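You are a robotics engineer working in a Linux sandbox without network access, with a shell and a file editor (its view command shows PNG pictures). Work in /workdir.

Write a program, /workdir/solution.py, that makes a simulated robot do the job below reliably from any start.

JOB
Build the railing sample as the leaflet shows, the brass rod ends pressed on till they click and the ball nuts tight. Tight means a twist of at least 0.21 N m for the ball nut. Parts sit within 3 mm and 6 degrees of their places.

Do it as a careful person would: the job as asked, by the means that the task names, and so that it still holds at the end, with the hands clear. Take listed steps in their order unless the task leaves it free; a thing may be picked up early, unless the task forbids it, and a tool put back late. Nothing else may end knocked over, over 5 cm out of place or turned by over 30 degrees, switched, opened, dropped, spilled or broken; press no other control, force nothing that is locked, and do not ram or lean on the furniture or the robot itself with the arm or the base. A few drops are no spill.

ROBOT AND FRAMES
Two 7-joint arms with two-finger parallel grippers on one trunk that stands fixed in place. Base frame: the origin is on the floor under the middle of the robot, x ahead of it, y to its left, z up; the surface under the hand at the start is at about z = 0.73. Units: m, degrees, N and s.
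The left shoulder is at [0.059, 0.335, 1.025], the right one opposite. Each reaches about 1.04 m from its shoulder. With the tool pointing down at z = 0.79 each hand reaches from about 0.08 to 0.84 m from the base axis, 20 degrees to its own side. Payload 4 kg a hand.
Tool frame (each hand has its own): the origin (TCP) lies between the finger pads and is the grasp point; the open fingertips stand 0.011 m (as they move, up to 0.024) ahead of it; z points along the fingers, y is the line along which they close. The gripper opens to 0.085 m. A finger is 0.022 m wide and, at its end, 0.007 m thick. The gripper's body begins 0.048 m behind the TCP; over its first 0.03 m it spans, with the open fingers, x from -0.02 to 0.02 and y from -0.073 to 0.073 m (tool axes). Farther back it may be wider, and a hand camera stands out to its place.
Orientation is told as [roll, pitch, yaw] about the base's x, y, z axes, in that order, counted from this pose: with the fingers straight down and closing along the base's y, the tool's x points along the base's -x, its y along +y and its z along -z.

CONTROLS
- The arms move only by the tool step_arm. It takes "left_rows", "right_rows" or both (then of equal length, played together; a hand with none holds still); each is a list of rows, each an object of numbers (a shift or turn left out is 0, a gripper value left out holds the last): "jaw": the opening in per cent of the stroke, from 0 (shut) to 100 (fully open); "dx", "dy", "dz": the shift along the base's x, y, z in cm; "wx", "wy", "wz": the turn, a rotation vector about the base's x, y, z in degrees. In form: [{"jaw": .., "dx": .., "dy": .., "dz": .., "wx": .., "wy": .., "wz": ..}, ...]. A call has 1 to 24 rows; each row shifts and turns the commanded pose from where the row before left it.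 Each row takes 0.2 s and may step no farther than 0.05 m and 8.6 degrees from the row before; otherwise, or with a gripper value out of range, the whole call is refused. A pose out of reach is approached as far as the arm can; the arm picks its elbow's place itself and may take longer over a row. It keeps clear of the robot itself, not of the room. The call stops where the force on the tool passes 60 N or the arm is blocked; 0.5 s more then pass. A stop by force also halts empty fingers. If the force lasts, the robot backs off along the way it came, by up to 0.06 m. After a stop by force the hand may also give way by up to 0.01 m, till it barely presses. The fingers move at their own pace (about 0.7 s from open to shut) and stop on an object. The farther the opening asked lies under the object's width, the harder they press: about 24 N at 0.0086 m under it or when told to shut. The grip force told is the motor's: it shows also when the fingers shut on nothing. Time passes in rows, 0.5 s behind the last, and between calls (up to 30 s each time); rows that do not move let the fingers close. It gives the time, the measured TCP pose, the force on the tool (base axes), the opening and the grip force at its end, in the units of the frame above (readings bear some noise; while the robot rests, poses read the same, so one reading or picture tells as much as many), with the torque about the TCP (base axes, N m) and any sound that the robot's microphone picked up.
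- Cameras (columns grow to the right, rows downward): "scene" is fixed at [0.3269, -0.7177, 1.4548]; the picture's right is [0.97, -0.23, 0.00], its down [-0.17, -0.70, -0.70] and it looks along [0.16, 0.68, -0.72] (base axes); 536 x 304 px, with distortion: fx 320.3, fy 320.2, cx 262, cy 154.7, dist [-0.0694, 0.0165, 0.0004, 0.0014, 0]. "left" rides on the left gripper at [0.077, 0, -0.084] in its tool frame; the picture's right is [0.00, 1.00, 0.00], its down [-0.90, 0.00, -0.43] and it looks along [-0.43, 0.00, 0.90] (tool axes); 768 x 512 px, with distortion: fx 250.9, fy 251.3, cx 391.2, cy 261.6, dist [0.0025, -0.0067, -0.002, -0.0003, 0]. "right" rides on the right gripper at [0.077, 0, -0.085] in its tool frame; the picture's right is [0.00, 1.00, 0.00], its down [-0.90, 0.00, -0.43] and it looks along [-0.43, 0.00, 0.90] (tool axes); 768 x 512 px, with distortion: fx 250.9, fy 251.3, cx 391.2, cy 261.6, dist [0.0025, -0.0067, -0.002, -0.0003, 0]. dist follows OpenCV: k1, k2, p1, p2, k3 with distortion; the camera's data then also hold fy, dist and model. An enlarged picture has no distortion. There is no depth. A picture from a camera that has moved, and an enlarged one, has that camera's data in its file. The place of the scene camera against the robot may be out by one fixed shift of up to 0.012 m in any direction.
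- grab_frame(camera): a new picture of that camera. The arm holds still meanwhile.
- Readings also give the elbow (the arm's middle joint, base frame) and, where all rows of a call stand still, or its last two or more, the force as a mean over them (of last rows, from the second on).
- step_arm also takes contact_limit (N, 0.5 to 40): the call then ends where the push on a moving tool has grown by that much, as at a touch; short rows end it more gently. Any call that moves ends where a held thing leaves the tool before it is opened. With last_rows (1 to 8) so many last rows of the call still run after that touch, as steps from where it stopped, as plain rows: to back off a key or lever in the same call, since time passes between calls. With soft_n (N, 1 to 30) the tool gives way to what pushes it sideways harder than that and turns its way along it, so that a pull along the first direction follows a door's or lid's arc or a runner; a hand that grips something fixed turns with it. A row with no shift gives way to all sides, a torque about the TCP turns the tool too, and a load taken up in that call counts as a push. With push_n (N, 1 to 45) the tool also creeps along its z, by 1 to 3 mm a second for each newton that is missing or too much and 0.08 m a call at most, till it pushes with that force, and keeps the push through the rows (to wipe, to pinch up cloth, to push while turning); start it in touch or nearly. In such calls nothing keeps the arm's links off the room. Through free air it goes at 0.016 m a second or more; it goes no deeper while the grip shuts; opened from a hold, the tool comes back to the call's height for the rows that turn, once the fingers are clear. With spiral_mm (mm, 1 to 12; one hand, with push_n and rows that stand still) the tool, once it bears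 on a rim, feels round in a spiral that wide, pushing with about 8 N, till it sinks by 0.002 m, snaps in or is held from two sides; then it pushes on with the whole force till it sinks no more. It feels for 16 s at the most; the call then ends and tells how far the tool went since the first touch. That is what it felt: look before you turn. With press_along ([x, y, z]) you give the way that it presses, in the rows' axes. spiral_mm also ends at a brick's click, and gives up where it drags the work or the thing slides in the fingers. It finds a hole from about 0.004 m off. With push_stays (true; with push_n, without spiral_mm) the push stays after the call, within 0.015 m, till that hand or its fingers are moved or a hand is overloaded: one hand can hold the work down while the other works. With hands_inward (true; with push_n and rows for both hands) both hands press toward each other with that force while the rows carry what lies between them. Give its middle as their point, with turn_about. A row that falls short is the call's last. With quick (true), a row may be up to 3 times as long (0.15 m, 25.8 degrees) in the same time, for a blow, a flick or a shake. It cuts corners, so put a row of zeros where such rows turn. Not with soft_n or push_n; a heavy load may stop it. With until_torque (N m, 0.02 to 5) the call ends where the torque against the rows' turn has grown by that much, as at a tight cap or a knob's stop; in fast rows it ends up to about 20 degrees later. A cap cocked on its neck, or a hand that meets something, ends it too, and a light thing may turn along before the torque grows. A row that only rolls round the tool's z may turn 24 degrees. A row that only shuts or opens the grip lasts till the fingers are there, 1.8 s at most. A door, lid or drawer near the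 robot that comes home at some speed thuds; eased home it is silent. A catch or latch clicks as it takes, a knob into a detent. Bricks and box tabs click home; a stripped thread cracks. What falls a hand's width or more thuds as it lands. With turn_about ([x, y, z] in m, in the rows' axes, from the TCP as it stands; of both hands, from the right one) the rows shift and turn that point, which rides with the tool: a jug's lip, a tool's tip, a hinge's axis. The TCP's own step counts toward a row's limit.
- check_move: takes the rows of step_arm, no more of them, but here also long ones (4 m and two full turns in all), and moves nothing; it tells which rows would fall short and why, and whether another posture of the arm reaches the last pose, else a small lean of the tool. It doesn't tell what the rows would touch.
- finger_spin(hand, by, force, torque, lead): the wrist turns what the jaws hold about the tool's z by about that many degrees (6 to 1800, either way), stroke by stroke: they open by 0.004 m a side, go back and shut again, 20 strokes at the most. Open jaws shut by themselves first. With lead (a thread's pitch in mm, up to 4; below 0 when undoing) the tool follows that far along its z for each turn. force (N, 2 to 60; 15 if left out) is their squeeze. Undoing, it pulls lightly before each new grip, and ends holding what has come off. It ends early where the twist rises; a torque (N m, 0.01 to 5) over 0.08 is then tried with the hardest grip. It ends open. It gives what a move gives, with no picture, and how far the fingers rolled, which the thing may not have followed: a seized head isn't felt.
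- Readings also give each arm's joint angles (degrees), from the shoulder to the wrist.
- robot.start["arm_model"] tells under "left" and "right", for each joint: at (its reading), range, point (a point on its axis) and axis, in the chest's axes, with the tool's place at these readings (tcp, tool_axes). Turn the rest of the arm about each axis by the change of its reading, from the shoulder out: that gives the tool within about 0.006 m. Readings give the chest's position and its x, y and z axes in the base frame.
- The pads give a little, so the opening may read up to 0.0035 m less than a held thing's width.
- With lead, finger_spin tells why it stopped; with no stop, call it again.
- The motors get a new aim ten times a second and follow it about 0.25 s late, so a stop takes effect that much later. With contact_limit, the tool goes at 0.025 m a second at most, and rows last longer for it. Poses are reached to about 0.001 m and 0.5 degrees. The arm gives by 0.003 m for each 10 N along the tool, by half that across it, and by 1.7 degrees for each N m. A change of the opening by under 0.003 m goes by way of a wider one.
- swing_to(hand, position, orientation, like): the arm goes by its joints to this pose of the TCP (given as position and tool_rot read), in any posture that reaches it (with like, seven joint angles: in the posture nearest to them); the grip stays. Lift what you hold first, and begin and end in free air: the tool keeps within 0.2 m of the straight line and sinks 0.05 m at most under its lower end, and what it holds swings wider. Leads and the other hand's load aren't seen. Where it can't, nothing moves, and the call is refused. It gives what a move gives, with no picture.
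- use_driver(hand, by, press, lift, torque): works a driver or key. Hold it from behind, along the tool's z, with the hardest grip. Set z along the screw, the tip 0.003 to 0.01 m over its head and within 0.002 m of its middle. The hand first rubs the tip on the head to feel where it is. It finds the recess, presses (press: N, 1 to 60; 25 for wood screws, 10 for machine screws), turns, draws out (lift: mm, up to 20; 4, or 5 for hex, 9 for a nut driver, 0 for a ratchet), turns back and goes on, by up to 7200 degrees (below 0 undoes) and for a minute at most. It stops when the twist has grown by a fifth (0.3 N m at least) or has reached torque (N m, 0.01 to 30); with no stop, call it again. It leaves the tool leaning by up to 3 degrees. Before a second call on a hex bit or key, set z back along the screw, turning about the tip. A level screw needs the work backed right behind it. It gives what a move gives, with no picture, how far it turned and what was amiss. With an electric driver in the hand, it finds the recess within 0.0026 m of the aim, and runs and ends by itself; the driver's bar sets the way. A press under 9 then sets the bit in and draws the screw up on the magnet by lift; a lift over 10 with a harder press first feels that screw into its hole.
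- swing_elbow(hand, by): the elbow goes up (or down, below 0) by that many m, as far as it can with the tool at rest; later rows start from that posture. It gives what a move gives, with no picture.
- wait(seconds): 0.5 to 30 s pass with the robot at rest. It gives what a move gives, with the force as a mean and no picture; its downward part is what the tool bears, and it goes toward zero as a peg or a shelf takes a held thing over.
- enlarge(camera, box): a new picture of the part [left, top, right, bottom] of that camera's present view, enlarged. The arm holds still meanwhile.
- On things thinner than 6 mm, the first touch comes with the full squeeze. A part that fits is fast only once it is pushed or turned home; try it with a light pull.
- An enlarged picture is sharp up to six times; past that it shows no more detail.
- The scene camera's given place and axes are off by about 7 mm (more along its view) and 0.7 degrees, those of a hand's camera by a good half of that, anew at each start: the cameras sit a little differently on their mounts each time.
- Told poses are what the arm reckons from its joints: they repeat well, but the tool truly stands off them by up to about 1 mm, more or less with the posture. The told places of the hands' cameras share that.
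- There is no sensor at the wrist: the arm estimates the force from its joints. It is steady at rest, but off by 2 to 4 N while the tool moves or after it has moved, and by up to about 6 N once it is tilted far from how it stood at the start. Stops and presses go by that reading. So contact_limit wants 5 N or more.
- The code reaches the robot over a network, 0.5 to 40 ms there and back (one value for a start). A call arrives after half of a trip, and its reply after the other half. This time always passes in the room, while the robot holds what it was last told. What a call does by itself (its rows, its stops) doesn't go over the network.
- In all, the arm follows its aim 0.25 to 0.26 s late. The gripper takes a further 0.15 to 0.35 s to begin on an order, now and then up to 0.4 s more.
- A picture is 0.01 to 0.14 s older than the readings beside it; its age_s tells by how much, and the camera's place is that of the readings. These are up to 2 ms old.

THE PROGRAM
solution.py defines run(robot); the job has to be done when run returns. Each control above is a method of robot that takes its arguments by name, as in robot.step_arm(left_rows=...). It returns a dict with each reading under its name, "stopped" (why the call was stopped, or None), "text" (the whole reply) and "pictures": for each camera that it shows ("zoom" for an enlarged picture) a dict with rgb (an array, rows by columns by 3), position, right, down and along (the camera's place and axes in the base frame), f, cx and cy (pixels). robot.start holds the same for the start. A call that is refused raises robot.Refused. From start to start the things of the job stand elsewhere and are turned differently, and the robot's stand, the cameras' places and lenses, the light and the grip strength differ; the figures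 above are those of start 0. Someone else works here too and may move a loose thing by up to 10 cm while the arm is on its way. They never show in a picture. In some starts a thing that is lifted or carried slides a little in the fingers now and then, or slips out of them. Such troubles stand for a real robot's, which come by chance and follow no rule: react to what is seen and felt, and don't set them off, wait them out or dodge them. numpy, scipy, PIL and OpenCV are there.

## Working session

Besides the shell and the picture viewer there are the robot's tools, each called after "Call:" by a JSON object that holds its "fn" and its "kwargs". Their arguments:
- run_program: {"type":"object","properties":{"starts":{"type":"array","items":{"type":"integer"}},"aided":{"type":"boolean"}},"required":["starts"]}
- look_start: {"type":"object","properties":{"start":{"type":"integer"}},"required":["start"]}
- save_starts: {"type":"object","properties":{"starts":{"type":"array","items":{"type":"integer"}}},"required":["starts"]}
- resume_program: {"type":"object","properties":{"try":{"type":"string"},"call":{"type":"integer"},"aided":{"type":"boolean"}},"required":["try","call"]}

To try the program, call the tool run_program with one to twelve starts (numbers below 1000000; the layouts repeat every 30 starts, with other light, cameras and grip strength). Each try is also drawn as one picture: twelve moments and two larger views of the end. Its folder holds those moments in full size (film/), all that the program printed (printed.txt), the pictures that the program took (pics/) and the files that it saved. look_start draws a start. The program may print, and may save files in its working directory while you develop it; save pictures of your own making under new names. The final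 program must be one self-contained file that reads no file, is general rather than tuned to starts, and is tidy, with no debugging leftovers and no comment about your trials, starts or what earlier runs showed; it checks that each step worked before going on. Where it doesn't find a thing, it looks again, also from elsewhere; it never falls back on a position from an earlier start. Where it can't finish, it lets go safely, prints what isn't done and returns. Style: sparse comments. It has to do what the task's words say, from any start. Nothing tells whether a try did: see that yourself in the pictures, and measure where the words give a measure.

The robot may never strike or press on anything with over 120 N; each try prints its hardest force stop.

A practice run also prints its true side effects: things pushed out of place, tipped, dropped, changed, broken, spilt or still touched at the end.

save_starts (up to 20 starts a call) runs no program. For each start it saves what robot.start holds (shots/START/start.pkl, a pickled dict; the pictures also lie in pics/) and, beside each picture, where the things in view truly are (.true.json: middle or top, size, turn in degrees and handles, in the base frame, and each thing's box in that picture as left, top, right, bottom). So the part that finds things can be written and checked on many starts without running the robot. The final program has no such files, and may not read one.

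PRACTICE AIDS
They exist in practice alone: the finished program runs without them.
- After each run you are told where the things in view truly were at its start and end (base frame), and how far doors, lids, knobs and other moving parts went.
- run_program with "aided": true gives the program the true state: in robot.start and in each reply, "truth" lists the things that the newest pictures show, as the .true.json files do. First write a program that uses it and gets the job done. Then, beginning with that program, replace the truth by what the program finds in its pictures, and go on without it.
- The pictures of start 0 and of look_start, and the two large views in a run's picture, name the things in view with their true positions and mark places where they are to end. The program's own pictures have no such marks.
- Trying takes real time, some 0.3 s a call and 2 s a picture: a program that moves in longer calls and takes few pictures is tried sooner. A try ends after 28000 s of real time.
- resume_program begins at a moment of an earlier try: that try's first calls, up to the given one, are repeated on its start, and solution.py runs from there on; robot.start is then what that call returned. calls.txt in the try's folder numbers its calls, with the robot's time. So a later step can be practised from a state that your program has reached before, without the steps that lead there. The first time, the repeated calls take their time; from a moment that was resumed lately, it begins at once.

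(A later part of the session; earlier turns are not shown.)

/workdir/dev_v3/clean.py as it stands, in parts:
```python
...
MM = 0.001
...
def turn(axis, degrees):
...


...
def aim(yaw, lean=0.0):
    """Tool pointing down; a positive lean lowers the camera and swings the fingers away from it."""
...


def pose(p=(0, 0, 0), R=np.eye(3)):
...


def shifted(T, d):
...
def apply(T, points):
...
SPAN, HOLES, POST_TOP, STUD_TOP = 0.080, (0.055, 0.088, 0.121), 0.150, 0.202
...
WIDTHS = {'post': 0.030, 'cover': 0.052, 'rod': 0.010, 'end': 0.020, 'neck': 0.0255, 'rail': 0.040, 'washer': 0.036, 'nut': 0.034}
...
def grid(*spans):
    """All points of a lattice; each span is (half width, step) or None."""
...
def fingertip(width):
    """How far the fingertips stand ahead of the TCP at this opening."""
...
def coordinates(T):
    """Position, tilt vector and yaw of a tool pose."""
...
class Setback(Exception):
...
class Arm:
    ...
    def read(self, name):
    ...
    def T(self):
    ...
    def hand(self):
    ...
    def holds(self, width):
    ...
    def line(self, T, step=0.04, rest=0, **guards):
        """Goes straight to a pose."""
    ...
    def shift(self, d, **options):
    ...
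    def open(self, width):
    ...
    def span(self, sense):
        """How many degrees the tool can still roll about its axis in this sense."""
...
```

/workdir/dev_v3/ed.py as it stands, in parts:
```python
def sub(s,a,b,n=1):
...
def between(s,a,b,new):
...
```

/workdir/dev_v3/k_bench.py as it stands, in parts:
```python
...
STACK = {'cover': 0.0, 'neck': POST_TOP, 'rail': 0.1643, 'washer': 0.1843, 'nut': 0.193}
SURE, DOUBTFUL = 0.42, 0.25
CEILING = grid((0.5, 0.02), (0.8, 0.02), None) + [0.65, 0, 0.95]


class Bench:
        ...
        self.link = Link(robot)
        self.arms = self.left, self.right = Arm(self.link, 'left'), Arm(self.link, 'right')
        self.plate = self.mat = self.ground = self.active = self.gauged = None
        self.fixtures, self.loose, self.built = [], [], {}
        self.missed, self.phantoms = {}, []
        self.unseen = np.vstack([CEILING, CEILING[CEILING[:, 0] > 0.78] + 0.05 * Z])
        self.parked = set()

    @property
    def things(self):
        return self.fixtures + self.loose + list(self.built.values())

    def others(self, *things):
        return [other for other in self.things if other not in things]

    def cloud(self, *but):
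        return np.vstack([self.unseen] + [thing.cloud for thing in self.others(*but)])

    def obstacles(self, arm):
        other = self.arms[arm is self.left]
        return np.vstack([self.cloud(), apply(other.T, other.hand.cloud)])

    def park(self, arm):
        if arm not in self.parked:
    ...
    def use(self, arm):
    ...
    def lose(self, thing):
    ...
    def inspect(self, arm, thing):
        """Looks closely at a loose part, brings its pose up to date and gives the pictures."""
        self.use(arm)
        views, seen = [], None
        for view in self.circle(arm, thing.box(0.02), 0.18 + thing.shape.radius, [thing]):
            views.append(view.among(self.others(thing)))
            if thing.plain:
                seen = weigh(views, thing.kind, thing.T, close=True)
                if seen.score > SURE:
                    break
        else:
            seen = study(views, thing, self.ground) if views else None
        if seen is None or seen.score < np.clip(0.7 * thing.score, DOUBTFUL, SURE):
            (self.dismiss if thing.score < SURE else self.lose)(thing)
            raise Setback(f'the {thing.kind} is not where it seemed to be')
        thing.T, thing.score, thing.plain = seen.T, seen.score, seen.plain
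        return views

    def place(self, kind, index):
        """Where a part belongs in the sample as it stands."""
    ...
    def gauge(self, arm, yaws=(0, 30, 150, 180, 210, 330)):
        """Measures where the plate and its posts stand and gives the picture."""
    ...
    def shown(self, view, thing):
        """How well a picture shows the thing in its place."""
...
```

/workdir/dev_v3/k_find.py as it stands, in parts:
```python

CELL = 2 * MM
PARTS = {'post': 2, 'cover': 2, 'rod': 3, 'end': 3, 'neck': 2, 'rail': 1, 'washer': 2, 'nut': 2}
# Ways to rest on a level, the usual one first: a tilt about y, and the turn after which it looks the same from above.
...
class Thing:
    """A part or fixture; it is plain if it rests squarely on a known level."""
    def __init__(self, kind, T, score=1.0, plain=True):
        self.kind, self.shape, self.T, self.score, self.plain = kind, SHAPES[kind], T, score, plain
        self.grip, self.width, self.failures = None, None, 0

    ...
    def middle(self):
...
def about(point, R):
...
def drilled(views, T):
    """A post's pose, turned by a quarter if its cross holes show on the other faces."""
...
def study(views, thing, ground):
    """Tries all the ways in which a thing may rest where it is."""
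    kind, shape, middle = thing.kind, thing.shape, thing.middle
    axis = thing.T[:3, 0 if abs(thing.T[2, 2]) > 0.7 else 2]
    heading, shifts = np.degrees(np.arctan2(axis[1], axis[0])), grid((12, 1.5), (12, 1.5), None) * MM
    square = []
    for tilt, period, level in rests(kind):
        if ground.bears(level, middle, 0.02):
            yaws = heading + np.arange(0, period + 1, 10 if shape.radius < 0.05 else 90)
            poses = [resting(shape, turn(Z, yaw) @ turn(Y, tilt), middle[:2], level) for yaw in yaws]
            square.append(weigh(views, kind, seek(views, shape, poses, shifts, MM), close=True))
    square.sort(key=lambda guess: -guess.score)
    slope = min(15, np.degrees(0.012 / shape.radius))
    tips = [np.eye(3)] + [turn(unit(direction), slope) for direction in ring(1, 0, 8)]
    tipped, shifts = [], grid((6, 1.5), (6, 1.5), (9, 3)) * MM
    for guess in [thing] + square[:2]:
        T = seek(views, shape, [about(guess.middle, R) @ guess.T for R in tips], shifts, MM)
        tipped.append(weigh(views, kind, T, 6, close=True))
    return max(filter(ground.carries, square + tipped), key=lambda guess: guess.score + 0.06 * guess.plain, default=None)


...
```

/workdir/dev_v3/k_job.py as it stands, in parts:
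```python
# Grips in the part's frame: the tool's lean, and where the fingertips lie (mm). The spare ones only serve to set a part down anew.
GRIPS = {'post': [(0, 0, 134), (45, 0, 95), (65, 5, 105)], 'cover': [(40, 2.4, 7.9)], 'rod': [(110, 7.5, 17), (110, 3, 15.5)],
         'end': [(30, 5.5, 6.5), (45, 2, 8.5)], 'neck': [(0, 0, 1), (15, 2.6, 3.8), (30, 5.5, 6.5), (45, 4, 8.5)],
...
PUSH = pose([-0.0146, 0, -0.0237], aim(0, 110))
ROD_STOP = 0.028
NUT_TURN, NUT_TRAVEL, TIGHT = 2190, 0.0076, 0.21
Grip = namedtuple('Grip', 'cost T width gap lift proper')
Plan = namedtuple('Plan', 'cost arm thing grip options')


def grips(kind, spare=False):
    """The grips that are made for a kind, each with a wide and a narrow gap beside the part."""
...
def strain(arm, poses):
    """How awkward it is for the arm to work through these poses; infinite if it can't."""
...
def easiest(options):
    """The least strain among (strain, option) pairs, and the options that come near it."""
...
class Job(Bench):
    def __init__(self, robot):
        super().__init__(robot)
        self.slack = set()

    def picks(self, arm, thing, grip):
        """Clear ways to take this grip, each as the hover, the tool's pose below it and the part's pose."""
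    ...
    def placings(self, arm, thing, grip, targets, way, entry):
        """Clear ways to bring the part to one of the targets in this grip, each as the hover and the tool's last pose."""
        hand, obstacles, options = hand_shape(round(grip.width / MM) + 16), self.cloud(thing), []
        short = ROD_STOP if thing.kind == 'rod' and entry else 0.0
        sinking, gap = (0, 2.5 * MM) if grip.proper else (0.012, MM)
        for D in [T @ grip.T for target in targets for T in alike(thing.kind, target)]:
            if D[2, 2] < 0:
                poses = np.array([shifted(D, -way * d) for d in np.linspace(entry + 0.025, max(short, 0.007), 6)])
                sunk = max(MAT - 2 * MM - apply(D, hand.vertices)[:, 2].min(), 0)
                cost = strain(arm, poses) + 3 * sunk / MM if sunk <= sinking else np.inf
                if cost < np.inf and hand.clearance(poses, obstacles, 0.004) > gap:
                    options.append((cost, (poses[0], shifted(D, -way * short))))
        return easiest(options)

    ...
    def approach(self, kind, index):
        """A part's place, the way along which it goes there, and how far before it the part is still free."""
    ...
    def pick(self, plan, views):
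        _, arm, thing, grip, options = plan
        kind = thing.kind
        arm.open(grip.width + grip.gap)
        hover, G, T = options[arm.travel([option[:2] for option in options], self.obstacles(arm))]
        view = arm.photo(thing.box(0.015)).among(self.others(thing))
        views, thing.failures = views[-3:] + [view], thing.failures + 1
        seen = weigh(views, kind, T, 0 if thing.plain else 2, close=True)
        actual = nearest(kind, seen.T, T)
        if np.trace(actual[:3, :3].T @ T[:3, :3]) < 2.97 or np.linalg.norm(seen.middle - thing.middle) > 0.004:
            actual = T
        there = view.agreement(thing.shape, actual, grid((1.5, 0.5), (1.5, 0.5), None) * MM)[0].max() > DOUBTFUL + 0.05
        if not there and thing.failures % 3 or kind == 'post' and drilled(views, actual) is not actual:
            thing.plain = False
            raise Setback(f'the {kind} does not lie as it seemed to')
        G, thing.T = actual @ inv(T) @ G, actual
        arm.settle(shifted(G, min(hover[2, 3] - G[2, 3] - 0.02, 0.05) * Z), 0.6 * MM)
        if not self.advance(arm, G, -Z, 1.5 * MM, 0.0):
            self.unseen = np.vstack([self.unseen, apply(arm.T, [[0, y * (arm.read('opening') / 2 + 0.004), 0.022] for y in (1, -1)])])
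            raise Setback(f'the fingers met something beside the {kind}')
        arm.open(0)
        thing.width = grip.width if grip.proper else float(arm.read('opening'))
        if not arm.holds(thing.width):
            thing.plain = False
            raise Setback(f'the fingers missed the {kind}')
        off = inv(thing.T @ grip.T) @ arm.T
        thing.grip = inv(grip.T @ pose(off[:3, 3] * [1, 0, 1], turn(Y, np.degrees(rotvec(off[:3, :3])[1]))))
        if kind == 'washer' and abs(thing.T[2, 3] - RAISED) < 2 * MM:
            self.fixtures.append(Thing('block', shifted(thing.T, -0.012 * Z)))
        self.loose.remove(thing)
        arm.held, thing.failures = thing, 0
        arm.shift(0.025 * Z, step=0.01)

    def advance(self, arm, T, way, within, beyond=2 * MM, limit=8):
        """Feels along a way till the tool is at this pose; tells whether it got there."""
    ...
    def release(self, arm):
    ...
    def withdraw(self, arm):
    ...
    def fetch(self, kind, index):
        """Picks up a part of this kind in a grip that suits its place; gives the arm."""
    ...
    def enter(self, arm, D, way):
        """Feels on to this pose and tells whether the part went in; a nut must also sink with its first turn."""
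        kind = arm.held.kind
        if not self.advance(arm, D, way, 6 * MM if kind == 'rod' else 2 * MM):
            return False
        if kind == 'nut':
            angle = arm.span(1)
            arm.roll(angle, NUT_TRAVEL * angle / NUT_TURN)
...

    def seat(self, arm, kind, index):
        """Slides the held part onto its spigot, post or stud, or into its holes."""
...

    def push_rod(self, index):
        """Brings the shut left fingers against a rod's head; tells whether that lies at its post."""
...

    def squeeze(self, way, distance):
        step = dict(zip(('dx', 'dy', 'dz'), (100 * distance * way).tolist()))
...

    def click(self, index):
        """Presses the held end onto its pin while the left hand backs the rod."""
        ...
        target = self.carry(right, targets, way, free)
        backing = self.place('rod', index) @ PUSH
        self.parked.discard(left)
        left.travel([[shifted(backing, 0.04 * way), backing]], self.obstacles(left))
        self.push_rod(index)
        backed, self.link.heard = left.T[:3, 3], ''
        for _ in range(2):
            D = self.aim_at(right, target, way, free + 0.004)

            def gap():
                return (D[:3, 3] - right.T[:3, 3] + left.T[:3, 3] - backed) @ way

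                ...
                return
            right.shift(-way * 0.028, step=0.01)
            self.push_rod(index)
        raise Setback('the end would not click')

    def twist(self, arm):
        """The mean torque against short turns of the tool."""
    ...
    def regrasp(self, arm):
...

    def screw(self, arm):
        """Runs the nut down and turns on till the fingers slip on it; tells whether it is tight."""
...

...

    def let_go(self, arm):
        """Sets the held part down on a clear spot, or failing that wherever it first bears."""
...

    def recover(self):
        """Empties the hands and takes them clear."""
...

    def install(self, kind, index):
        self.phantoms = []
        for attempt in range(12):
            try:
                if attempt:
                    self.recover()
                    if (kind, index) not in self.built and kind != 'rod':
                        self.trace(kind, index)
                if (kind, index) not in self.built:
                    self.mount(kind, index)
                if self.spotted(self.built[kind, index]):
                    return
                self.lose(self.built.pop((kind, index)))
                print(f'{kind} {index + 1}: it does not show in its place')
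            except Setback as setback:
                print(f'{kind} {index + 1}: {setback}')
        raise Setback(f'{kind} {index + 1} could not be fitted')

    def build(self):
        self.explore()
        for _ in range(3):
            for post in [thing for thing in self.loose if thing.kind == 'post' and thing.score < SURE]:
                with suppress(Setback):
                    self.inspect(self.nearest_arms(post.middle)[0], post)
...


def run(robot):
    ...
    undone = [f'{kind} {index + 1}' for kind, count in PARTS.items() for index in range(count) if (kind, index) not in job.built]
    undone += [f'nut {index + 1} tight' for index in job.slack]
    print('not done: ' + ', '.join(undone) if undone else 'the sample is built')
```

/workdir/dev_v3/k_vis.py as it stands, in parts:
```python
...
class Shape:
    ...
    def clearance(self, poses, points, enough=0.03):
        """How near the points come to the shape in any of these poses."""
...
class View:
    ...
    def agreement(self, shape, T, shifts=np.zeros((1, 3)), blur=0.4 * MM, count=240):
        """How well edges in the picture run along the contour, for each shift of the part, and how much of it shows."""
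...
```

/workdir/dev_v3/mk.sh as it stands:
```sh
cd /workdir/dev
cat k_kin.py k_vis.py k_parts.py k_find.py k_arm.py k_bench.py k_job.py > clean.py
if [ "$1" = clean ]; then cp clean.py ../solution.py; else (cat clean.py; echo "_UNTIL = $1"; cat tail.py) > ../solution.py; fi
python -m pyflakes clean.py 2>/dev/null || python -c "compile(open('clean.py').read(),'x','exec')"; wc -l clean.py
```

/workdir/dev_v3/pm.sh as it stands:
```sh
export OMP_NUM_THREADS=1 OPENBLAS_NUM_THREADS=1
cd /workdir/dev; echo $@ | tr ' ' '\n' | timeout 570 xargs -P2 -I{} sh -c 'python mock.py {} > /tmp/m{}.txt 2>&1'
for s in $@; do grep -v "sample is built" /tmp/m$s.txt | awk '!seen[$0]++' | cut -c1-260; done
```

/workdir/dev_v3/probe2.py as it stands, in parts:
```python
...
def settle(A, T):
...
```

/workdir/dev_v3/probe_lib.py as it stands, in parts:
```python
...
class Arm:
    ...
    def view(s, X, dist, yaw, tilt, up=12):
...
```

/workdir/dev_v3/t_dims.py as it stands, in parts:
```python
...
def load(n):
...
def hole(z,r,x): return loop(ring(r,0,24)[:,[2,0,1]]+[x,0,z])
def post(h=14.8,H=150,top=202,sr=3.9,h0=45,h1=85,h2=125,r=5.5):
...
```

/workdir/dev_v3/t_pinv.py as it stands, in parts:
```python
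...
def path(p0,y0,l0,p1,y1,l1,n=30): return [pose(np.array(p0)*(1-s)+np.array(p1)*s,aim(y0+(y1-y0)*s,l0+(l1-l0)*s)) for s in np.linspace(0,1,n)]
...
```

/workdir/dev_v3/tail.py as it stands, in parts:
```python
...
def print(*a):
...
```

```bash
cd /workdir; cat dev/ed.py; cat dev/mock.py; grep -n "def support" -A12 dev/k_vis.py; grep -n "def agreement" -A22 dev/k_vis.py; grep -B3 -A1 'end slipped' runs/025_start2/log.txt | cut -c1-170
```

```text
def sub(s,a,b,n=1):
    assert s.count(a)>=1,(a,s.count(a))
    assert n!=1 or s.count(a)==1,(a,s.count(a))
    return s.replace(a,b)
def between(s,a,b,new):
    i=s.index(a); j=s.index(b,i) if b else len(s); return s[:i]+new+s[j:]
"""Kinematic mock: tests planning on random layouts, with perfect vision."""
import sys, pickle, time, traceback
exec(open('/workdir/dev/clean.py').read())
np.set_printoptions(precision=3, suppress=True, linewidth=200)
START = pickle.load(open('/workdir/shots/0/start.pkl', 'rb'))
class Fake:
    class Refused(Exception): pass
    def __init__(s):
        s.start = START; s.chain = {h: Chain(START, h) for h in ('left', 'right')}
        s.q = {h: np.radians(START[h + '_joint angles']) for h in s.chain}; s.op = {h: .085 for h in s.chain}; s.t = 0; s.width = {h: 0 for h in s.chain}
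        s.T = {h: pose(START[h + '_position'], Rotation.from_euler('xyz', START[h + '_tool_rot'], degrees=True).as_matrix() @ DOWN) for h in s.chain}; s.calls = s.pics = 0; s.tq = 0
    def reply(s, stopped=None):
        r = dict(stopped=stopped, text='heard: snap', t=s.t); s.calls += 1
        for h in s.chain:
            r.update({h + '_position': s.T[h][:3, 3].copy(), h + '_tool_rot': Rotation.from_matrix(s.T[h][:3, :3] @ DOWN).as_euler('xyz', degrees=True), h + '_opening': s.op[h], h + '_joint angles': np.degrees(s.q[h]), h + '_wrist_torque': [0, 0, .4 * (s.op[h] < .04)]})
        return r
    def step_arm(s, left_rows=(), right_rows=(), **k):
        for h, rows in (('left', left_rows), ('right', right_rows)):
            assert len(rows) <= 24
            for r in rows:
                d = np.array([r.get(a, 0) for a in ('dx', 'dy', 'dz')]) / 100; w = np.array([r.get(a, 0) for a in ('wx', 'wy', 'wz')], float)
                assert np.linalg.norm(d) <= .05 and (np.linalg.norm(w) <= 8.6 or np.linalg.norm(w) < 24 and np.linalg.norm(np.cross(unit(w), s.T[h][:3, 2])) < .03), r
                if 'jaw' in r: s.op[h] = r['jaw'] * .00085 or s.width[h]; s.t += .4
                if not d.any() and not w.any(): continue
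                T = pose(s.T[h][:3, 3] + d, Rotation.from_rotvec(w, degrees=True).as_matrix() @ s.T[h][:3, :3])
                q = s.chain[h].follow(s.q[h][None], T[None, None])[0, 0]
                if np.minimum(q - s.chain[h].low, s.chain[h].high - q).min() < 0: print('   LIMIT', h, np.degrees(s.q[h]).round(), np.degrees(q).round(), [f.name for f in traceback.extract_stack()[-7:-3]]); return s.reply('blocked')
                s.q[h], s.T[h] = q, T
        s.t += .2 * max(len(left_rows), len(right_rows)) + .5
        return s.reply()
    def wait(s, seconds): s.t += seconds; return s.reply()
    def swing_to(s, hand, position, orientation, like):
        s.q[hand] = np.radians(like); s.T[hand] = pose(position, Rotation.from_euler('xyz', orientation, degrees=True).as_matrix() @ DOWN); s.t += 4; print('   swing', hand); return s.reply()
    def swing_elbow(s, hand, by):
        c = s.chain[hand]; qs = c.inverse(s.T[hand][None], np.radians(np.arange(-10, 100)), np.ones(110))[0]; z = c.forward(qs)[1][:, 3, 2]; want = c.forward(s.q[hand][None])[1][0, 3, 2] + by
        q = qs[np.argmin(np.abs(z - want))]; q = s.q[hand] + (q - s.q[hand] + np.pi) % (2 * np.pi) - np.pi; print('   elbow', hand); s.q[hand] = np.clip(q, c.low + .01, c.high - .01); return s.reply()
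    def enlarge(s, camera, box):
        s.pics += 1; return dict(text='', pictures={'zoom': START['pictures'][camera]})
def weigh(views, kind, T, slant=0, close=False): return Thing(kind, T, .7)
def study(views, thing, mat):
    tilt = np.degrees(np.arccos(np.clip(thing.T[2, 2], -1, 1)))
    if thing.kind in ('cover', 'washer', 'rail') and 20 < tilt < 78 and getattr(thing, 'put', 0):
        axis = unit(np.cross(thing.T[:3, 2], Z)); return Thing(thing.kind, resting(thing.shape, turn(axis, tilt) @ thing.T[:3, :3], thing.middle[:2], MAT), .7)
    return Thing(thing.kind, thing.T, .7, any(abs(tilt - t) < 2 for t, _ in RESTS[thing.kind]))
def regrip(view, tool, thing): return thing.grip
def locate(view, frame, T, reach): return T
def fit(views, shape, T, *a): return T
def support(*a): return .7
def drilled(views, T): return T
View.agreement = lambda *a: (np.array([.7]), 1)
def layout(seed):
    g = np.random.default_rng(seed)
    P = pose([g.choice([.428, .478, .528, .578]), g.choice([-.09, -.04, .01, .06, .11]), PLATE]); mat = Thing('mat', shifted(P, [-.015, 0, MAT - PLATE]))
    fix = [Thing('plate', P), Thing('leaflet', shifted(mat.T, [.27 + g.uniform(-.04, .04), g.uniform(-.05, .05), -.01]) @ pose(R=turn(Z, g.uniform(-12, 12)))), Thing('rack', shifted(P, [-.061, .288, -.012]))]
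    fix += [Thing('block', shifted(P, [.11, y, -.012])) for y in (-.21, -.28)]
    loose = [Thing('rod', fix[2].T @ s) for s in SLOTS] + [Thing('washer', shifted(P, [-.045, y, -.004])) for y in (-.2, -.27)]
    for kind, n, xs, ys in (('rail', 1, (-.19, .12), (-.05, .2)), ('post', 2, (-.2, .2), (-.42, .03)), ('cover', 2, (-.17, .2), (0, .4)), ('nut', 2, (-.2, .21), (-.42, .03)), ('neck', 2, (-.2, .18), (-.42, .06)), ('end', 3, (-.2, .18), (-.42, .06))):
        while n:
            xy = P[:2, 3] + [g.uniform(*xs), g.uniform(*ys)]; tilt = 0
            if kind in ('post', 'nut', 'end', 'neck', 'cover') and g.random() < .06: tilt = RESTS[kind][-1][0]; xy = P[:2, 3] + ([g.uniform(-.15, .2), -g.uniform(.45, .58)] if g.random() < .6 else [g.uniform(.2, .3), -g.uniform(.25, .45)])
            yaw = g.uniform(0, 360) if kind != 'rail' else g.uniform(-20, 20)
            t = Thing(kind, resting(SHAPES[kind], turn(Z, yaw) @ turn(Y, tilt), xy, MAT)); e = inside(mat, t.cloud)
            if e.max() < 0: t.T = shifted(t.T, [0, 0, TABLE - MAT])
            elif inside(mat, t.middle) < .005: continue
            if cKDTree(np.vstack([o.cloud[:, :2] for o in fix + loose])).query(t.cloud[:, :2])[0].min() > .02: loose.append(t); n -= 1
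    return P, mat, fix, loose
_unwind = Arm.unwind
def unwind(self, goals, points):
    q = np.radians(self.read('joint angles')); T, pts, _ = self.chain.forward(q[None])
    ok = self.passes; self.passes = lambda *a: True; r = self.route(q, self.T, goals, points); self.passes = ok
    qs = self.chain.inverse(self.T[None], SWIVELS, np.ones(5))[0]
    print('   UNWIND', self.side, self.held and self.held.kind, [f.name for f in traceback.extract_stack()[-4:-2]], 'q', np.degrees(q).round(), 'from', coordinates(self.T)[:3].round(2), 'to', goals[0][0][:3, 3].round(2), len(goals), 'blocked' if r else 'joints',
          'elbow', [int(self.chain.room(k) > 3 and bool(self.route(k, self.T, goals, points))) for k in qs])
    return _unwind(self, goals, points)
Arm.unwind = unwind
def trial(seed):
    P, mat, fix, loose = layout(seed); robot = Fake(); t0 = time.process_time(); notes = []
    class J(Job):
        def explore(self):
            for arm in self.arms:
                self.use(arm); side = arm.chain.outward
                v = [self.look(arm, Thing('plate', P).box(.02), .38 if y % 180 == 0 else .34, [y]) for y in np.arange(0, 360, 90) * side]
                t = self.tiles(arm, P[:3, 3], (0.0, 0.17, 0.33, 0.5) if side > 0 else (0.05, 0.22, 0.39, 0.56))
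                if not all(v) or len(t) < 4: notes.append(f'views {arm.side} {[bool(x) for x in v]} {len(t)}')
            self.plate, self.mat, self.fixtures, self.loose = fix[0], mat, fix, loose; self.ground = Ground(mat, fix[0])
        def pick(self, plan, views):
            robot.width[plan.arm.side] = plan.grip.width; super().pick(plan, views)
            if plan.cost > 8: notes.append(f'{plan.thing.kind} cost {plan.cost:.0f}')
        def push_rod(self, i):
            robot.width['left'] = 0; return super().push_rod(i)
        def set_down(self, arm, course):
            notes.append(f'restage {arm.held.kind} {(arm.held.middle - P[:3, 3]).round(2)} t{arm.held.T[2, 2]:.1f}>{course[0][0][2, 2]:.1f}'); arm.held.put = 1; super().set_down(arm, course)
        def hunt(self, kind): self.missed.pop(kind, None)
        def restage(self, thing, taker):
            try: super().restage(thing, taker)
            except Setback:
                print('   stuck', thing.kind, (thing.middle - P[:3, 3]).round(3), f't{thing.T[2, 2]:.1f}', [(o.kind, round(cKDTree(o.cloud[:, :2]).query(thing.middle[:2])[0] / MM)) for o in self.others(thing) if cKDTree(o.cloud[:, :2]).query(thing.middle[:2])[0] < .09], [len(self.aside(thing, (a, taker), 0)[0]) for a in self.arms]); raise
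    globals()['Job0'], globals()['Job'] = Job, J
    try: run(robot)
    except Exception: traceback.print_exc()
    globals()['Job'] = Job0
    print(seed, P[:2, 3], f't {robot.t:.0f} calls {robot.calls} pics {robot.pics} cpu {time.process_time() - t0:.0f}', notes, flush=True)
if __name__ == '__main__':
    for s in sys.argv[1:]: trial(int(s))
266:def support(views, shape, T):
267-    """How well the pictures bear a pose out, from 0 to 1."""
268-    scores, shares = np.array([np.r_[view.agreement(shape, T)] for view in views]).T
269-    return float(scores @ shares / (shares.sum() + 0.1))
270-
271-
272-def seek(views, shape, poses, shifts, blur):
273-    """The best of these poses, with the best of these shifts."""
274-    scores = np.array([sum(np.multiply(*view.agreement(shape, T, shifts, blur, 120)) for view in views) for T in poses])
275-    best, shift = np.unravel_index(scores.argmax(), scores.shape)
276-    return shifted(poses[best], shifts[shift])
218:    def agreement(self, shape, T, shifts=np.zeros((1, 3)), blur=0.4 * MM, count=240):
219-        """How well edges in the picture run along the contour, for each shift of the part, and how much of it shows."""
220-        points, normals, share = self.outline(shape, T, count)
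221-        if len(points) < 8:
222-            return np.zeros(len(shifts)), 0.0
223-        sigma = round(max(blur * self.scale(apply(T, shape.middle)), 0.5) * 2) / 2
224-        if sigma not in self.blurred:
225-            self.blurred[sigma] = cv2.GaussianBlur(self.edges, (0, 0), sigma) * np.sqrt(1 + (sigma / 2) ** 2)
226-        R = self.T[:3, :3]
227-        local = ((apply(T, points) - self.eye) @ R).astype(np.float32) + (shifts @ R).astype(np.float32)[:, None]
228-        return np.tensordot(sample(self.blurred[sigma], self.pixels(local)), pattern(normals)), share
229-
230-
231-def nudge(x):
232-    return pose(x[:3], Rotation.from_rotvec(x[3:6]).as_matrix())
233-
234-
235-def adjust(sights, model, sigma, reaches):
236-    """Robust fit of contours: sights pairs views with shapes, model(x) gives their poses, sigma how free each x is."""
237-    x = np.zeros(len(sigma))
238-    for reach in reaches:
239-        matches = [(view, view.scale(apply(T, shape.middle)) * reach / 4, *view.match(shape, T, reach))
240-                   for (view, shape), T in zip(sights, model(x * sigma))]
  1199 c761 p99   weigh end [97, 98] 1.11 moved [-0.1 -0.   0.1] err [-1.4 -0.5  0.6] tilt 0/0
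  1202 c763 p99   advance True gap 0.1 off [ 0.3 -0.8  0.1] F [ 0.1 -1.5  0.5] 
  1207 c766 p99   reply ['stopped in row 11 (right hand): the held thing left the tool; the commanded pose is now the measured one']
  1207 c766 p99 PRINT end 1: the end slipped out
  1223 c775 p102   hunt end [('end', np.float64(0.73), 'err [-0.7  0.9  0.7] tilt 0/0'), ('end', np.float64(0.68), 'err [-70.6 -95.2   0.6] tilt 0/0'), ('end', np.float64
```

```bash
cd /workdir/dev; cat > /tmp/e1.py <<'EOF'
import sys; sys.path.insert(0,'/workdir/dev')
from ed import *
s=open('k_job.py').read()
s=sub(s,"'rod': [(110, 7.5, 17), (110, 3, 15.5)]","'rod': [(110, 4.5, 16.8), (110, 2.5, 16)]")
s=sub(s,"NUT_TURN, NUT_TRAVEL, TIGHT = 2190, 0.0076, 0.21\n","""NUT_TURN, NUT_TRAVEL, TIGHT = 2190, 0.0076, 0.21
# How far short of its place a part that is let go on its way may come to rest.
HALTS = {'cover': (0, POST_TOP), 'rod': np.linspace(0, 0.18, 13), 'end': (0, 0.003, 0.006), 'nut': (0, NUT_TRAVEL / 2, NUT_TRAVEL)}
""")
s=sub(s,"""        if np.trace(actual[:3, :3].T @ T[:3, :3]) < 2.97 or np.linalg.norm(seen.middle - thing.middle) > 0.004:
            actual = T
        there = view.agreement(thing.shape, actual, grid((1.5, 0.5), (1.5, 0.5), None) * MM)[0].max() > DOUBTFUL + 0.05
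        if not there and thing.failures % 3 or kind == 'post' and drilled(views, actual) is not actual:
""","""        astray = np.linalg.norm(seen.middle - thing.middle) > 0.004
        if astray or np.trace(actual[:3, :3].T @ T[:3, :3]) < 2.97:
            actual = T
        there = view.agreement(thing.shape, actual, grid((1.5, 0.5), (1.5, 0.5), None) * MM)[0].max() > DOUBTFUL + 0.05
        doubt = not there or astray and seen.score > thing.score
        if doubt and thing.failures % 3 or kind == 'post' and drilled(views, actual) is not actual:
""")
s=sub(s,"""            raise Setback(f'the fingers met something beside the {kind}')""","""            thing.plain = False
            raise Setback(f'the fingers met something beside the {kind}')""")
s=sub(s,"""        arm.held, thing.failures = thing, 0
        arm.shift(0.025 * Z, step=0.01)
""","""        arm.held, thing.failures, way_out, thing.way_out = thing, 0, thing.way_out, LIFT
        arm.shift(way_out, step=0.01)
""")
s=between(s,"    def push_rod(self, index):","    def squeeze(",'''    def push_rod(self, index, out=0.0):
        """Brings the shut left fingers against the head of a rod that stands out so far; gives how far it then does."""
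        arm, rod = self.left, self.place('rod', index)
        D, way = rod @ PUSH, rod[:3, 2]
        start = shifted(D, -way * (out + 0.013))
        self.parked.discard(arm)
        arm.open(0)
        arm.travel([[start, D]], self.obstacles(arm))
        arm.settle(start, 0.6 * MM)
        self.advance(arm, D, way, 2 * MM, 3 * MM)
        return (D - arm.T)[:3, 3] @ way

    def thread(self, index):
        """Grips a rod between the posts and lifts its drooping tip into the far hole."""
        arm, rod, options = self.left, self.place('rod', index), []
        way, obstacles = rod[:3, 2], self.cloud(self.built['rod', index])
        arm.open(0.026)
        for roll, lean, along in product(range(-45, 46, 15), (90, 100, 110), (0.115, 0.1)):
            G = shifted(rod, -2 * MM * Z) @ pose(along * Z, turn(Z, roll)) @ pose(6 * MM * X, aim(0, lean)) @ pose(-fingertip(0.01) * Z)
            poses = np.array([shifted(G, 0.016 * way)] + [shifted(G, -G[:3, 2] * d) for d in np.linspace(0, 0.08, 5)])[::-1]
            if arm.hand.clearance(poses, obstacles, 0.008) > 5 * MM:
                options.append((strain(arm, poses), poses[[0, -2]]))
        options = easiest(options)[1]
        if not options:
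            raise Setback('the rod cannot be reached between the posts')
        hover, G = options[arm.travel(options, self.obstacles(arm))]
        arm.line(G, step=0.01, contact_limit=8)
        arm.settle(G, 0.6 * MM)
        arm.open(0)
        for lift in (2, 3.5, 0.5, 5) if arm.holds(WIDTHS['rod']) else ():
            arm.settle(shifted(G, (lift * Z - 2 * way) * MM), 0.6 * MM)
            if self.advance(arm, shifted(G, 0.016 * way), way, 3 * MM, 0.0, 6):
                break
        arm.open(0.026)
        arm.line(hover, step=0.02)

    def drive(self, index):
        """Pushes a rod home that stands out of the near post."""
        rod, target = self.built['rod', index], self.place('rod', index)
        way = target[:3, 2]
        self.use(self.left)
        for _ in range(3):
            out = self.push_rod(index, (target - rod.T)[:3, 3] @ way)
            rod.T = shifted(target, -way * out)
            self.left.shift(-0.04 * way)
            if out < 2 * MM:
                return
            if 0.02 < out < 0.046:
                self.thread(index)
        raise Setback('the rod would not go home')

''')
s=sub(s,"""        backing = self.place('rod', index) @ PUSH
        self.parked.discard(left)
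        left.travel([[shifted(backing, 0.04 * way), backing]], self.obstacles(left))
        self.push_rod(index)
        backed, self.link.heard = left.T[:3, 3], ''
        for _ in range(2):
            D = self.aim_at""","""        for _ in range(2):
            if self.push_rod(index, 0.01) > 3 * MM:
                raise Setback('the rod is not home')
            backed, D = left.T[:3, 3], self.aim_at""".replace("backed, D = left.T[:3, 3], self.aim_at","backed, D = left.T[:3, 3], self.aim_at"))
s=sub(s,"""            right.shift(-way * 0.028, step=0.01)
            self.push_rod(index)
""","""            right.shift(-way * 0.028, step=0.01)
""")
s=between(s,"    def screw(self, arm):","    def let_go(",'''    def tighten(self, index):
        """Runs a nut down and turns on till the fingers slip on it."""
        arm, turned = self.active, 270
        options = self.picks(arm, self.built['nut', index], next(grips('nut')))[1]
        if not options:
            raise Setback('the nut cannot be reached')
        arm.open(0.05)
        _, G, _ = options[arm.travel([option[:2] for option in options], self.obstacles(arm))]
        arm.settle(shifted(G, 0.03 * Z), 0.6 * MM)
        if not self.advance(arm, G, -Z, 1.5 * MM, 0.0):
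            raise Setback('the fingers met something beside the nut')
        travel = max(arm.T[2, 3] - (self.place('nut', index) @ next(grips('nut')).T)[2, 3], 0)
        for extra in (200, 500, 1200, 2200):
            while turned < NUT_TURN + extra:
                self.regrasp(arm)
                angle = max(min(arm.span(1), NUT_TURN + extra - turned), 20)
                sink = min(NUT_TRAVEL * angle / NUT_TURN, travel)
                arm.roll(angle, sink)
                turned, travel = turned + angle, travel - sink
            if arm.span(1) < 60:
                self.regrasp(arm)
                arm.roll(60)
            gripped = self.twist(arm)
            arm.open(0.05)
            arm.roll(-60)
            arm.roll(18)
            if gripped - self.twist(arm) >= TIGHT:
                self.slack.discard(index)
                break
        self.withdraw(arm)

    def mount(self, kind, index):
        """Fetches a part and lets it go in its place; a rod or a nut is then only started."""
        self.link.heard = ''
        arm = self.fetch(kind, index)
        if kind == 'end':
            return self.click(index)
        self.seat(arm, kind, index)
        thing = self.built[kind, index] = self.release(arm)
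        thing.T = self.short_of(kind, index, (self.place(kind, index) - thing.T)[:3, 3] @ self.approach(kind, index)[1])
        if kind == 'rod':
            arm.shift(-0.04 * thing.T[:3, 2])
        else:
            self.withdraw(arm)

    def sides(self):
        """Pictures of the sample from one side and then from the other."""
        arm = self.active
        yield self.gauge(arm)
        yield self.gauge(arm, (150, 180, 210) if np.cos(coordinates(arm.T)[5]) > 0 else (330, 0, 30))

    def short_of(self, kind, index, distance):
        return shifted(self.place(kind, index), -distance * self.approach(kind, index)[1])

    def halts(self, kind, index):
        """The part in each pose in which it may rest on its way in; a rod droops to one side or the other."""
        target = self.place(kind, index)
        droops = [about(apply(target, 0.015 * Z), turn(target[:3, 1], angle)) for angle in ((-1.6, 0, 1.6) if kind == 'rod' else (0,))]
        return [Thing(kind, droop @ self.short_of(kind, index, distance)) for distance in HALTS.get(kind, (0,)) for droop in droops]

    def trace(self, kind, index):
        """A part that was lost close to its place may be in it, or have come to rest on the way there."""
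        cloud, unseen = np.vstack([guess.cloud for guess in self.halts(kind, index)]), self.unseen
        if kind not in self.missed or np.linalg.norm((cloud - self.missed[kind])[:, :2], axis=1).min() > 0.05:
            return
        try:
            self.unseen = np.vstack([unseen, cloud])
            views = list(self.sides())
        finally:
            self.unseen = unseen
        score, thing = max(((self.shown(view, guess), guess) for guess in self.halts(kind, index) for view in views), key=lambda pair: pair[0])
        if score > DOUBTFUL + 0.05:
            del self.missed[kind]
            if kind == 'cover' and thing.middle[2] > 0.85 or kind == 'end' and 'snap' not in self.link.heard:
                thing.way_out = 0.06 * thing.T[:3, 2]
                self.loose.append(thing)
            else:
                thing.T = self.short_of(kind, index, 0.18) if kind == 'rod' else thing.T
                self.built[kind, index] = thing

''')
s=between(s,"    def install(","    def build(",'''    def install(self, kind, index):
        key, self.phantoms = (kind, index), []
        for attempt in range(12):
            try:
                if attempt:
                    self.recover()
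                    self.trace(kind, index)
                if key not in self.built:
                    self.mount(kind, index)
                if kind == 'rod':
                    self.drive(index)
                if kind == 'nut' and index in self.slack:
                    self.tighten(index)
                if any(self.shown(view, self.built[key]) > DOUBTFUL for view in self.sides()):
                    return
                raise Setback('it does not show in its place')
            except Setback as setback:
                print(f'{kind} {index + 1}: {setback}')
                if key in self.built:
                    self.lose(self.built.pop(key))
        raise Setback(f'{kind} {index + 1} could not be fitted')

''')
s=sub(s,"        self.slack = set()\n","        self.slack = {0, 1}\n")
s=sub(s,"undone += [f'nut {index + 1} tight' for index in job.slack]","undone += [f'nut {index + 1} tight' for index in job.slack if ('nut', index) in job.built]")
open('k_job.py','w').write(s)
s=open('k_find.py').read()
s=sub(s,"self.grip, self.width, self.failures = None, None, 0","self.grip, self.width, self.way_out, self.failures = None, None, LIFT, 0")
s=sub(s,"CELL = 2 * MM\n","CELL, LIFT = 2 * MM, 0.025 * Z\n")
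open('k_find.py','w').write(s)
s=open('k_bench.py').read()
s=sub(s,"SURE, DOUBTFUL = 0.42, 0.25\n","SURE, DOUBTFUL = 0.42, 0.25\nSQUARE = {'cover': 0.66, 'washer': 0.6, 'neck': 0.72, 'end': 0.72, 'rail': 0.62, 'rod': 0.45}\n")
s=sub(s,"if seen.score > SURE:\n                    break","if seen.score > SQUARE.get(thing.kind, SURE):\n                    break")
open('k_bench.py','w').write(s)
EOF
python /tmp/e1.py; sh mk.sh None; cd /workdir; for k in cover washer neck end rail rod nut post; do echo $k $(grep -h "weigh $k \[[0-9]*\] " runs/02[45]_start*/log.txt | awk '{print $7}' | sort -n | tr '\n' ' ' | sed 's/0\././g'); done
```

```text
1851 clean.py
cover .04 .10 .51 .59 .62 .64 .68 .68 .68 .70 .71 .73 .73 .74 .74 .75 .79 .80 .82 .82 .82 .83 .86 .86 .90 .91 .91 .93 .93
washer .05 .50 .50 .62 .64 .65 .67 .67 .68 .69 .71 .72 .72 .73 .73 .74 .75 .80 .81 .85 .86
neck .68 .75 .81 .86 .86 .87 .90 .92 .93 .93 .95 .97 .97 1.00 1.01 1.03 1.06 1.06 1.10 1.16
end .56 .66 .67 .76 .77 .78 .82 .82 .83 .84 .86 .87 .92 .92 .93 .93 .94 .95 .96 .96 .96 .96 .97 .97 .97 .97 .98 .98 .98 1.01 1.01 1.01 1.01 1.02 1.03 1.04 1.04 1.04 1.05 1.06 1.10 1.13
rail .25 .65 .73 .75 .77 .77 .78 .78 .87 .90 .92
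rod .41 .41 .43 .44 .45 .46 .46 .46 .47 .48 .48 .48 .49 .49 .49 .49 .50 .50 .50 .52 .53 .54 .55 .56 .56 .58 .58 .58 .58 .59 .59 .59 .59 .60 .60 .60 .61 .61 .62 .62 .62 .69 .70
nut .38 .45 .46 .47 .48 .49 .49 .50 .52 .57 .59 .60 .61 .63 .67 .67 .71 .71 .74 .82
post .40 .43 .44 .45 .47 .50 .51 .52 .52 .52 .54 .54 .54 .55 .57 .58 .60 .62 .63 .63 .64 .64 .64 .65 .67 .68 .69 .69
```

```bash
cd /workdir/dev; cat > /tmp/e2.py <<'EOF'
import sys; sys.path.insert(0,'/workdir/dev')
from ed import *
s=open('k_job.py').read()
s=sub(s,"        self.slack = {0, 1}\n","        self.slack = set()\n")
s=sub(s,"if kind == 'nut' and index in self.slack:","if kind == 'nut':")
s=sub(s,"        arm, turned = self.active, 270\n","        arm, turned = self.active, 270\n        self.slack.add(index)\n")
open('k_job.py','w').write(s)
s=open('k_bench.py').read()
s=sub(s,"            seen = study(views, thing, self.ground) if views else None\n","""            guesses = filter(None, [seen, study(views, thing, self.ground)] if views else [])
            seen = max(guesses, key=lambda guess: guess.merit, default=None)
""")
open('k_bench.py','w').write(s)
s=open('k_find.py').read()
s=sub(s,"key=lambda guess: guess.score + 0.06 * guess.plain, default=None)","key=lambda guess: guess.merit, default=None)")
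s=sub(s,"""    @property
    def cloud(self):
        return np.vstack([apply(self.T, self.shape.cloud), self.middle])
""","""    @property
    def merit(self):
        return self.score + 0.06 * self.plain

    @property
    def cloud(self):
        return np.vstack([apply(self.T, self.shape.cloud), self.middle])
""")
open('k_find.py','w').write(s)
s=open('mock.py').read()
s=sub(s,"""        def push_rod(self, i):
            robot.width['left'] = 0; return super().push_rod(i)
""","""        def push_rod(self, i, out=0):
            robot.width['left'] = 0; r = super().push_rod(i, out)
            if THREAD and i not in self.__dict__.setdefault('thr', set()):
                self.thr.add(i); self.left.shift([0, .033, 0]); robot.width['left'] = .01; return .03
            return r
""")
s=sub(s,"START = pickle","import os; THREAD = os.environ.get('THREAD')\nSTART = pickle")
s=sub(s,"s.tq = 0","s.tq = 0")
open('mock.py','w').write(s)
EOF
python /tmp/e2.py; sh mk.sh None; THREAD=1 sh pm.sh 1 2 3 4 5 6; python - <<'EOF'
import json,glob
for k in range(10):
    f=glob.glob(f'/workdir/shots/{k}/pics/*scene*.true.json')+glob.glob(f'/workdir/shots/{k}/*scene*.true.json')
    t=json.load(open(f[0])); t=t if isinstance(t,list) else list(t.values())[0]
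    print(k,[(u['name'],u['centre']) for u in t][:2])
EOF
```

```text
1857 clean.py
rod 3: the rod cannot be gripped as it lies
rod 3 could not be fitted
not done: rod 3, end 1, end 2, end 3, neck 1, neck 2, rail 1, washer 1, washer 2, nut 1, nut 2
1 [0.478 0.01 ] t 1449 calls 958 pics 223 cpu 221 ['restage rod [-0.    0.29  0.01] t0.0>-0.0', 'restage rod [ 0.08  0.22 -0.01] t-0.0>-0.0', 'restage rod [ 0.1   0.2  -0.01] t-0.0>-0.0', 'restage rod [ 0.08  0.22 -0.01] t-0.0>-0.0', 'restage rod [ 0.1   0.1  
rod 3: the rod cannot be gripped as it lies
rod 3 could not be fitted
not done: rod 3, end 1, end 2, end 3, neck 1, neck 2, rail 1, washer 1, washer 2, nut 1, nut 2
2 [ 0.578 -0.04 ] t 1430 calls 955 pics 222 cpu 206 ['restage rod [-0.    0.29  0.01] t0.0>-0.0', 'restage rod [ 0.1   0.28 -0.01] t-0.0>-0.0', 'restage rod [ 0.1   0.22 -0.01] t-0.0>-0.0', 'restage rod [ 0.1   0.26 -0.01] t-0.0>-0.0', 'restage rod [ 0.1   0.2
   UNWIND left None ['drive', 'thread'] q [ 27.  46.  23.  87. -46.  55. -72.] from [0.58 0.1  0.82] to [ 0.53 -0.06  0.89] 1 joints elbow [0, 0, 0, 0, 0]
   swing left
rod 3: the rod cannot be gripped as it lies
rod 3 could not be fitted
not done: rod 3, end 1, end 2, end 3, neck 1, neck 2, rail 1, washer 1, washer 2, nut 1, nut 2
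3 [ 0.578 -0.09 ] t 1479 calls 967 pics 225 cpu 199 ['restage cover [ 0.16  0.04 -0.01] t1.0>1.0', 'restage rod [-0.    0.29  0.01] t0.0>-0.0', 'restage rod [ 0.09  0.22 -0.01] t-0.0>-0.0', 'restage rod [ 0.06  0.26 -0.01] t-0.0>-0.0', 'restage rod [ 0.05  0.1
rod 3: the rod cannot be gripped as it lies
rod 3 could not be fitted
not done: rod 3, end 1, end 2, end 3, neck 1, neck 2, rail 1, washer 1, washer 2, nut 1, nut 2
4 [0.528 0.11 ] t 1546 calls 981 pics 228 cpu 226 ['cover cost 12', 'restage cover [ 0.25 -0.41 -0.02] t-1.0>0.3', 'restage rod [-0.    0.29  0.01] t0.0>-0.0', 'restage rod [-0.12  0.08 -0.01] t-0.0>-0.0', 'restage rod [-0.12  0.06 -0.01] t-0.0>-0.0', 'restageTraceback (most recent call last):
  File "<stdin>", line 5, in <module>
TypeError: 'float' object is not iterable
```

```bash
cd /workdir/dev; sed -i 's/np.linspace(entry + 0.025, max(short, 0.007), 6)/np.linspace(entry + 0.025, short + 0.007, 6)/' k_job.py; grep -n "def clearance" -A14 k_vis.py; grep -n "self.cloud" k_vis.py; sh mk.sh None; THREAD=1 sh pm.sh 1 2 3 4 5 6 7 8; python - <<'EOF'
import json,glob
for k in range(10):
    f=glob.glob(f'/workdir/shots/{k}/pics/*scene*.true.json')+glob.glob(f'/workdir/shots/{k}/*scene*.true.json')
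    t=json.load(open(f[0]))
    if k==0: print(str(t)[:300])
EOF
```

```text
60:    def clearance(self, poses, points, enough=0.03):
61-        """How near the points come to the shape in any of these poses."""
62-        least = enough
63-        for T in poses:
64-            near = points[(np.abs(points - apply(T, self.middle)) < np.abs(T[:3, :3]) @ (self.high - self.middle) + least).all(axis=1)]
65-            local = (near - T[:3, 3]) @ T[:3, :3]
66-            for solid, planes in zip(self.solids, self.planes):
67-                close = local[((local > solid.min(axis=0) - enough) & (local < solid.max(axis=0) + enough)).all(axis=1)]
68-                least = (close @ planes[:, :3].T + planes[:, 3]).max(axis=1).min(initial=least)
69-            if least < 0:
70-                break
71-        return least
72-
73-    def hides(self, eye, points):
74-        return np.any([hidden(planes, eye, points) for planes in self.planes], axis=0)
1857 clean.py
   elbow right
1 [0.478 0.01 ] t 1022 calls 490 pics 101 cpu 53 ['restage nut [-0.02 -0.51 -0.01] t0.2>1.0']
nut 1: the nut cannot be reached
   elbow right
2 [ 0.578 -0.04 ] t 1050 calls 496 pics 104 cpu 59 ['restage nut [ 0.21 -0.34 -0.01] t0.2>1.0']
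   UNWIND left None ['drive', 'thread'] q [ 27.  46.  23.  87. -46.  55. -72.] from [0.58 0.1  0.82] to [ 0.53 -0.06  0.89] 1 joints elbow [0, 0, 0, 0, 0]
   swing left
3 [ 0.578 -0.09 ] t 1004 calls 476 pics 100 cpu 70 ['restage cover [ 0.16  0.04 -0.01] t1.0>1.0']
   LIMIT left [  23.    2.   17.  144.   -8.   20. -129.] [  25.    1.   17.  145.   -3.   19. -143.] ['push_rod', 'push_rod', 'travel', 'follow']
rod 1: the left arm was held up on its way
4 [0.528 0.11 ] t 1054 calls 490 pics 107 cpu 49 ['cover cost 12', 'restage cover [ 0.25 -0.41 -0.02] t-1.0>0.3']
   elbow right
5 [0.528 0.11 ] t 1032 calls 486 pics 103 cpu 57 ['nut cost 11', 'restage nut [ 0.21 -0.42 -0.01] t0.2>1.0']
6 [0.478 0.01 ] t 1032 calls 488 pics 107 cpu 74 ['end cost 13', 'restage end [ 0.17 -0.49 -0.01] t0.0>0.0', 'end cost 11']
   elbow right
7 [0.578 0.06 ] t 1191 calls 545 pics 124 cpu 95 ['cover cost 12', 'restage cover [-0.04 -0.47 -0.02] t-1.0>0.3', 'cover cost 12', 'restage cover [ 0.17 -0.56 -0.02] t-1.0>0.3', 'end cost 25', 'restage end [ 0.3  -0.42 -0.01] t0.0>0.0', 'restage nut [ 0.05 -0.
8 [ 0.528 -0.04 ] t 1053 calls 480 pics 103 cpu 59 ['cover cost 12', 'restage cover [ 0.27 -0.45 -0.02] t-1.0>0.3']
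{'time_s': 0.0, 'things': [{'name': 'square post', 'centre': [0.348, -0.026, 0.843], 'size': [0.03, 0.03, 0.202], 'yaw': 15.0, 'tilt': 0, 'foot_top_z': [0.742, 0.944], 'box': [207, 100, 225, 158]}, {'name': 'square cover', 'centre': [0.532, 0.13, 0.749], 'size': [0.052, 0.052, 0.014], 'yaw': -117.0,
```

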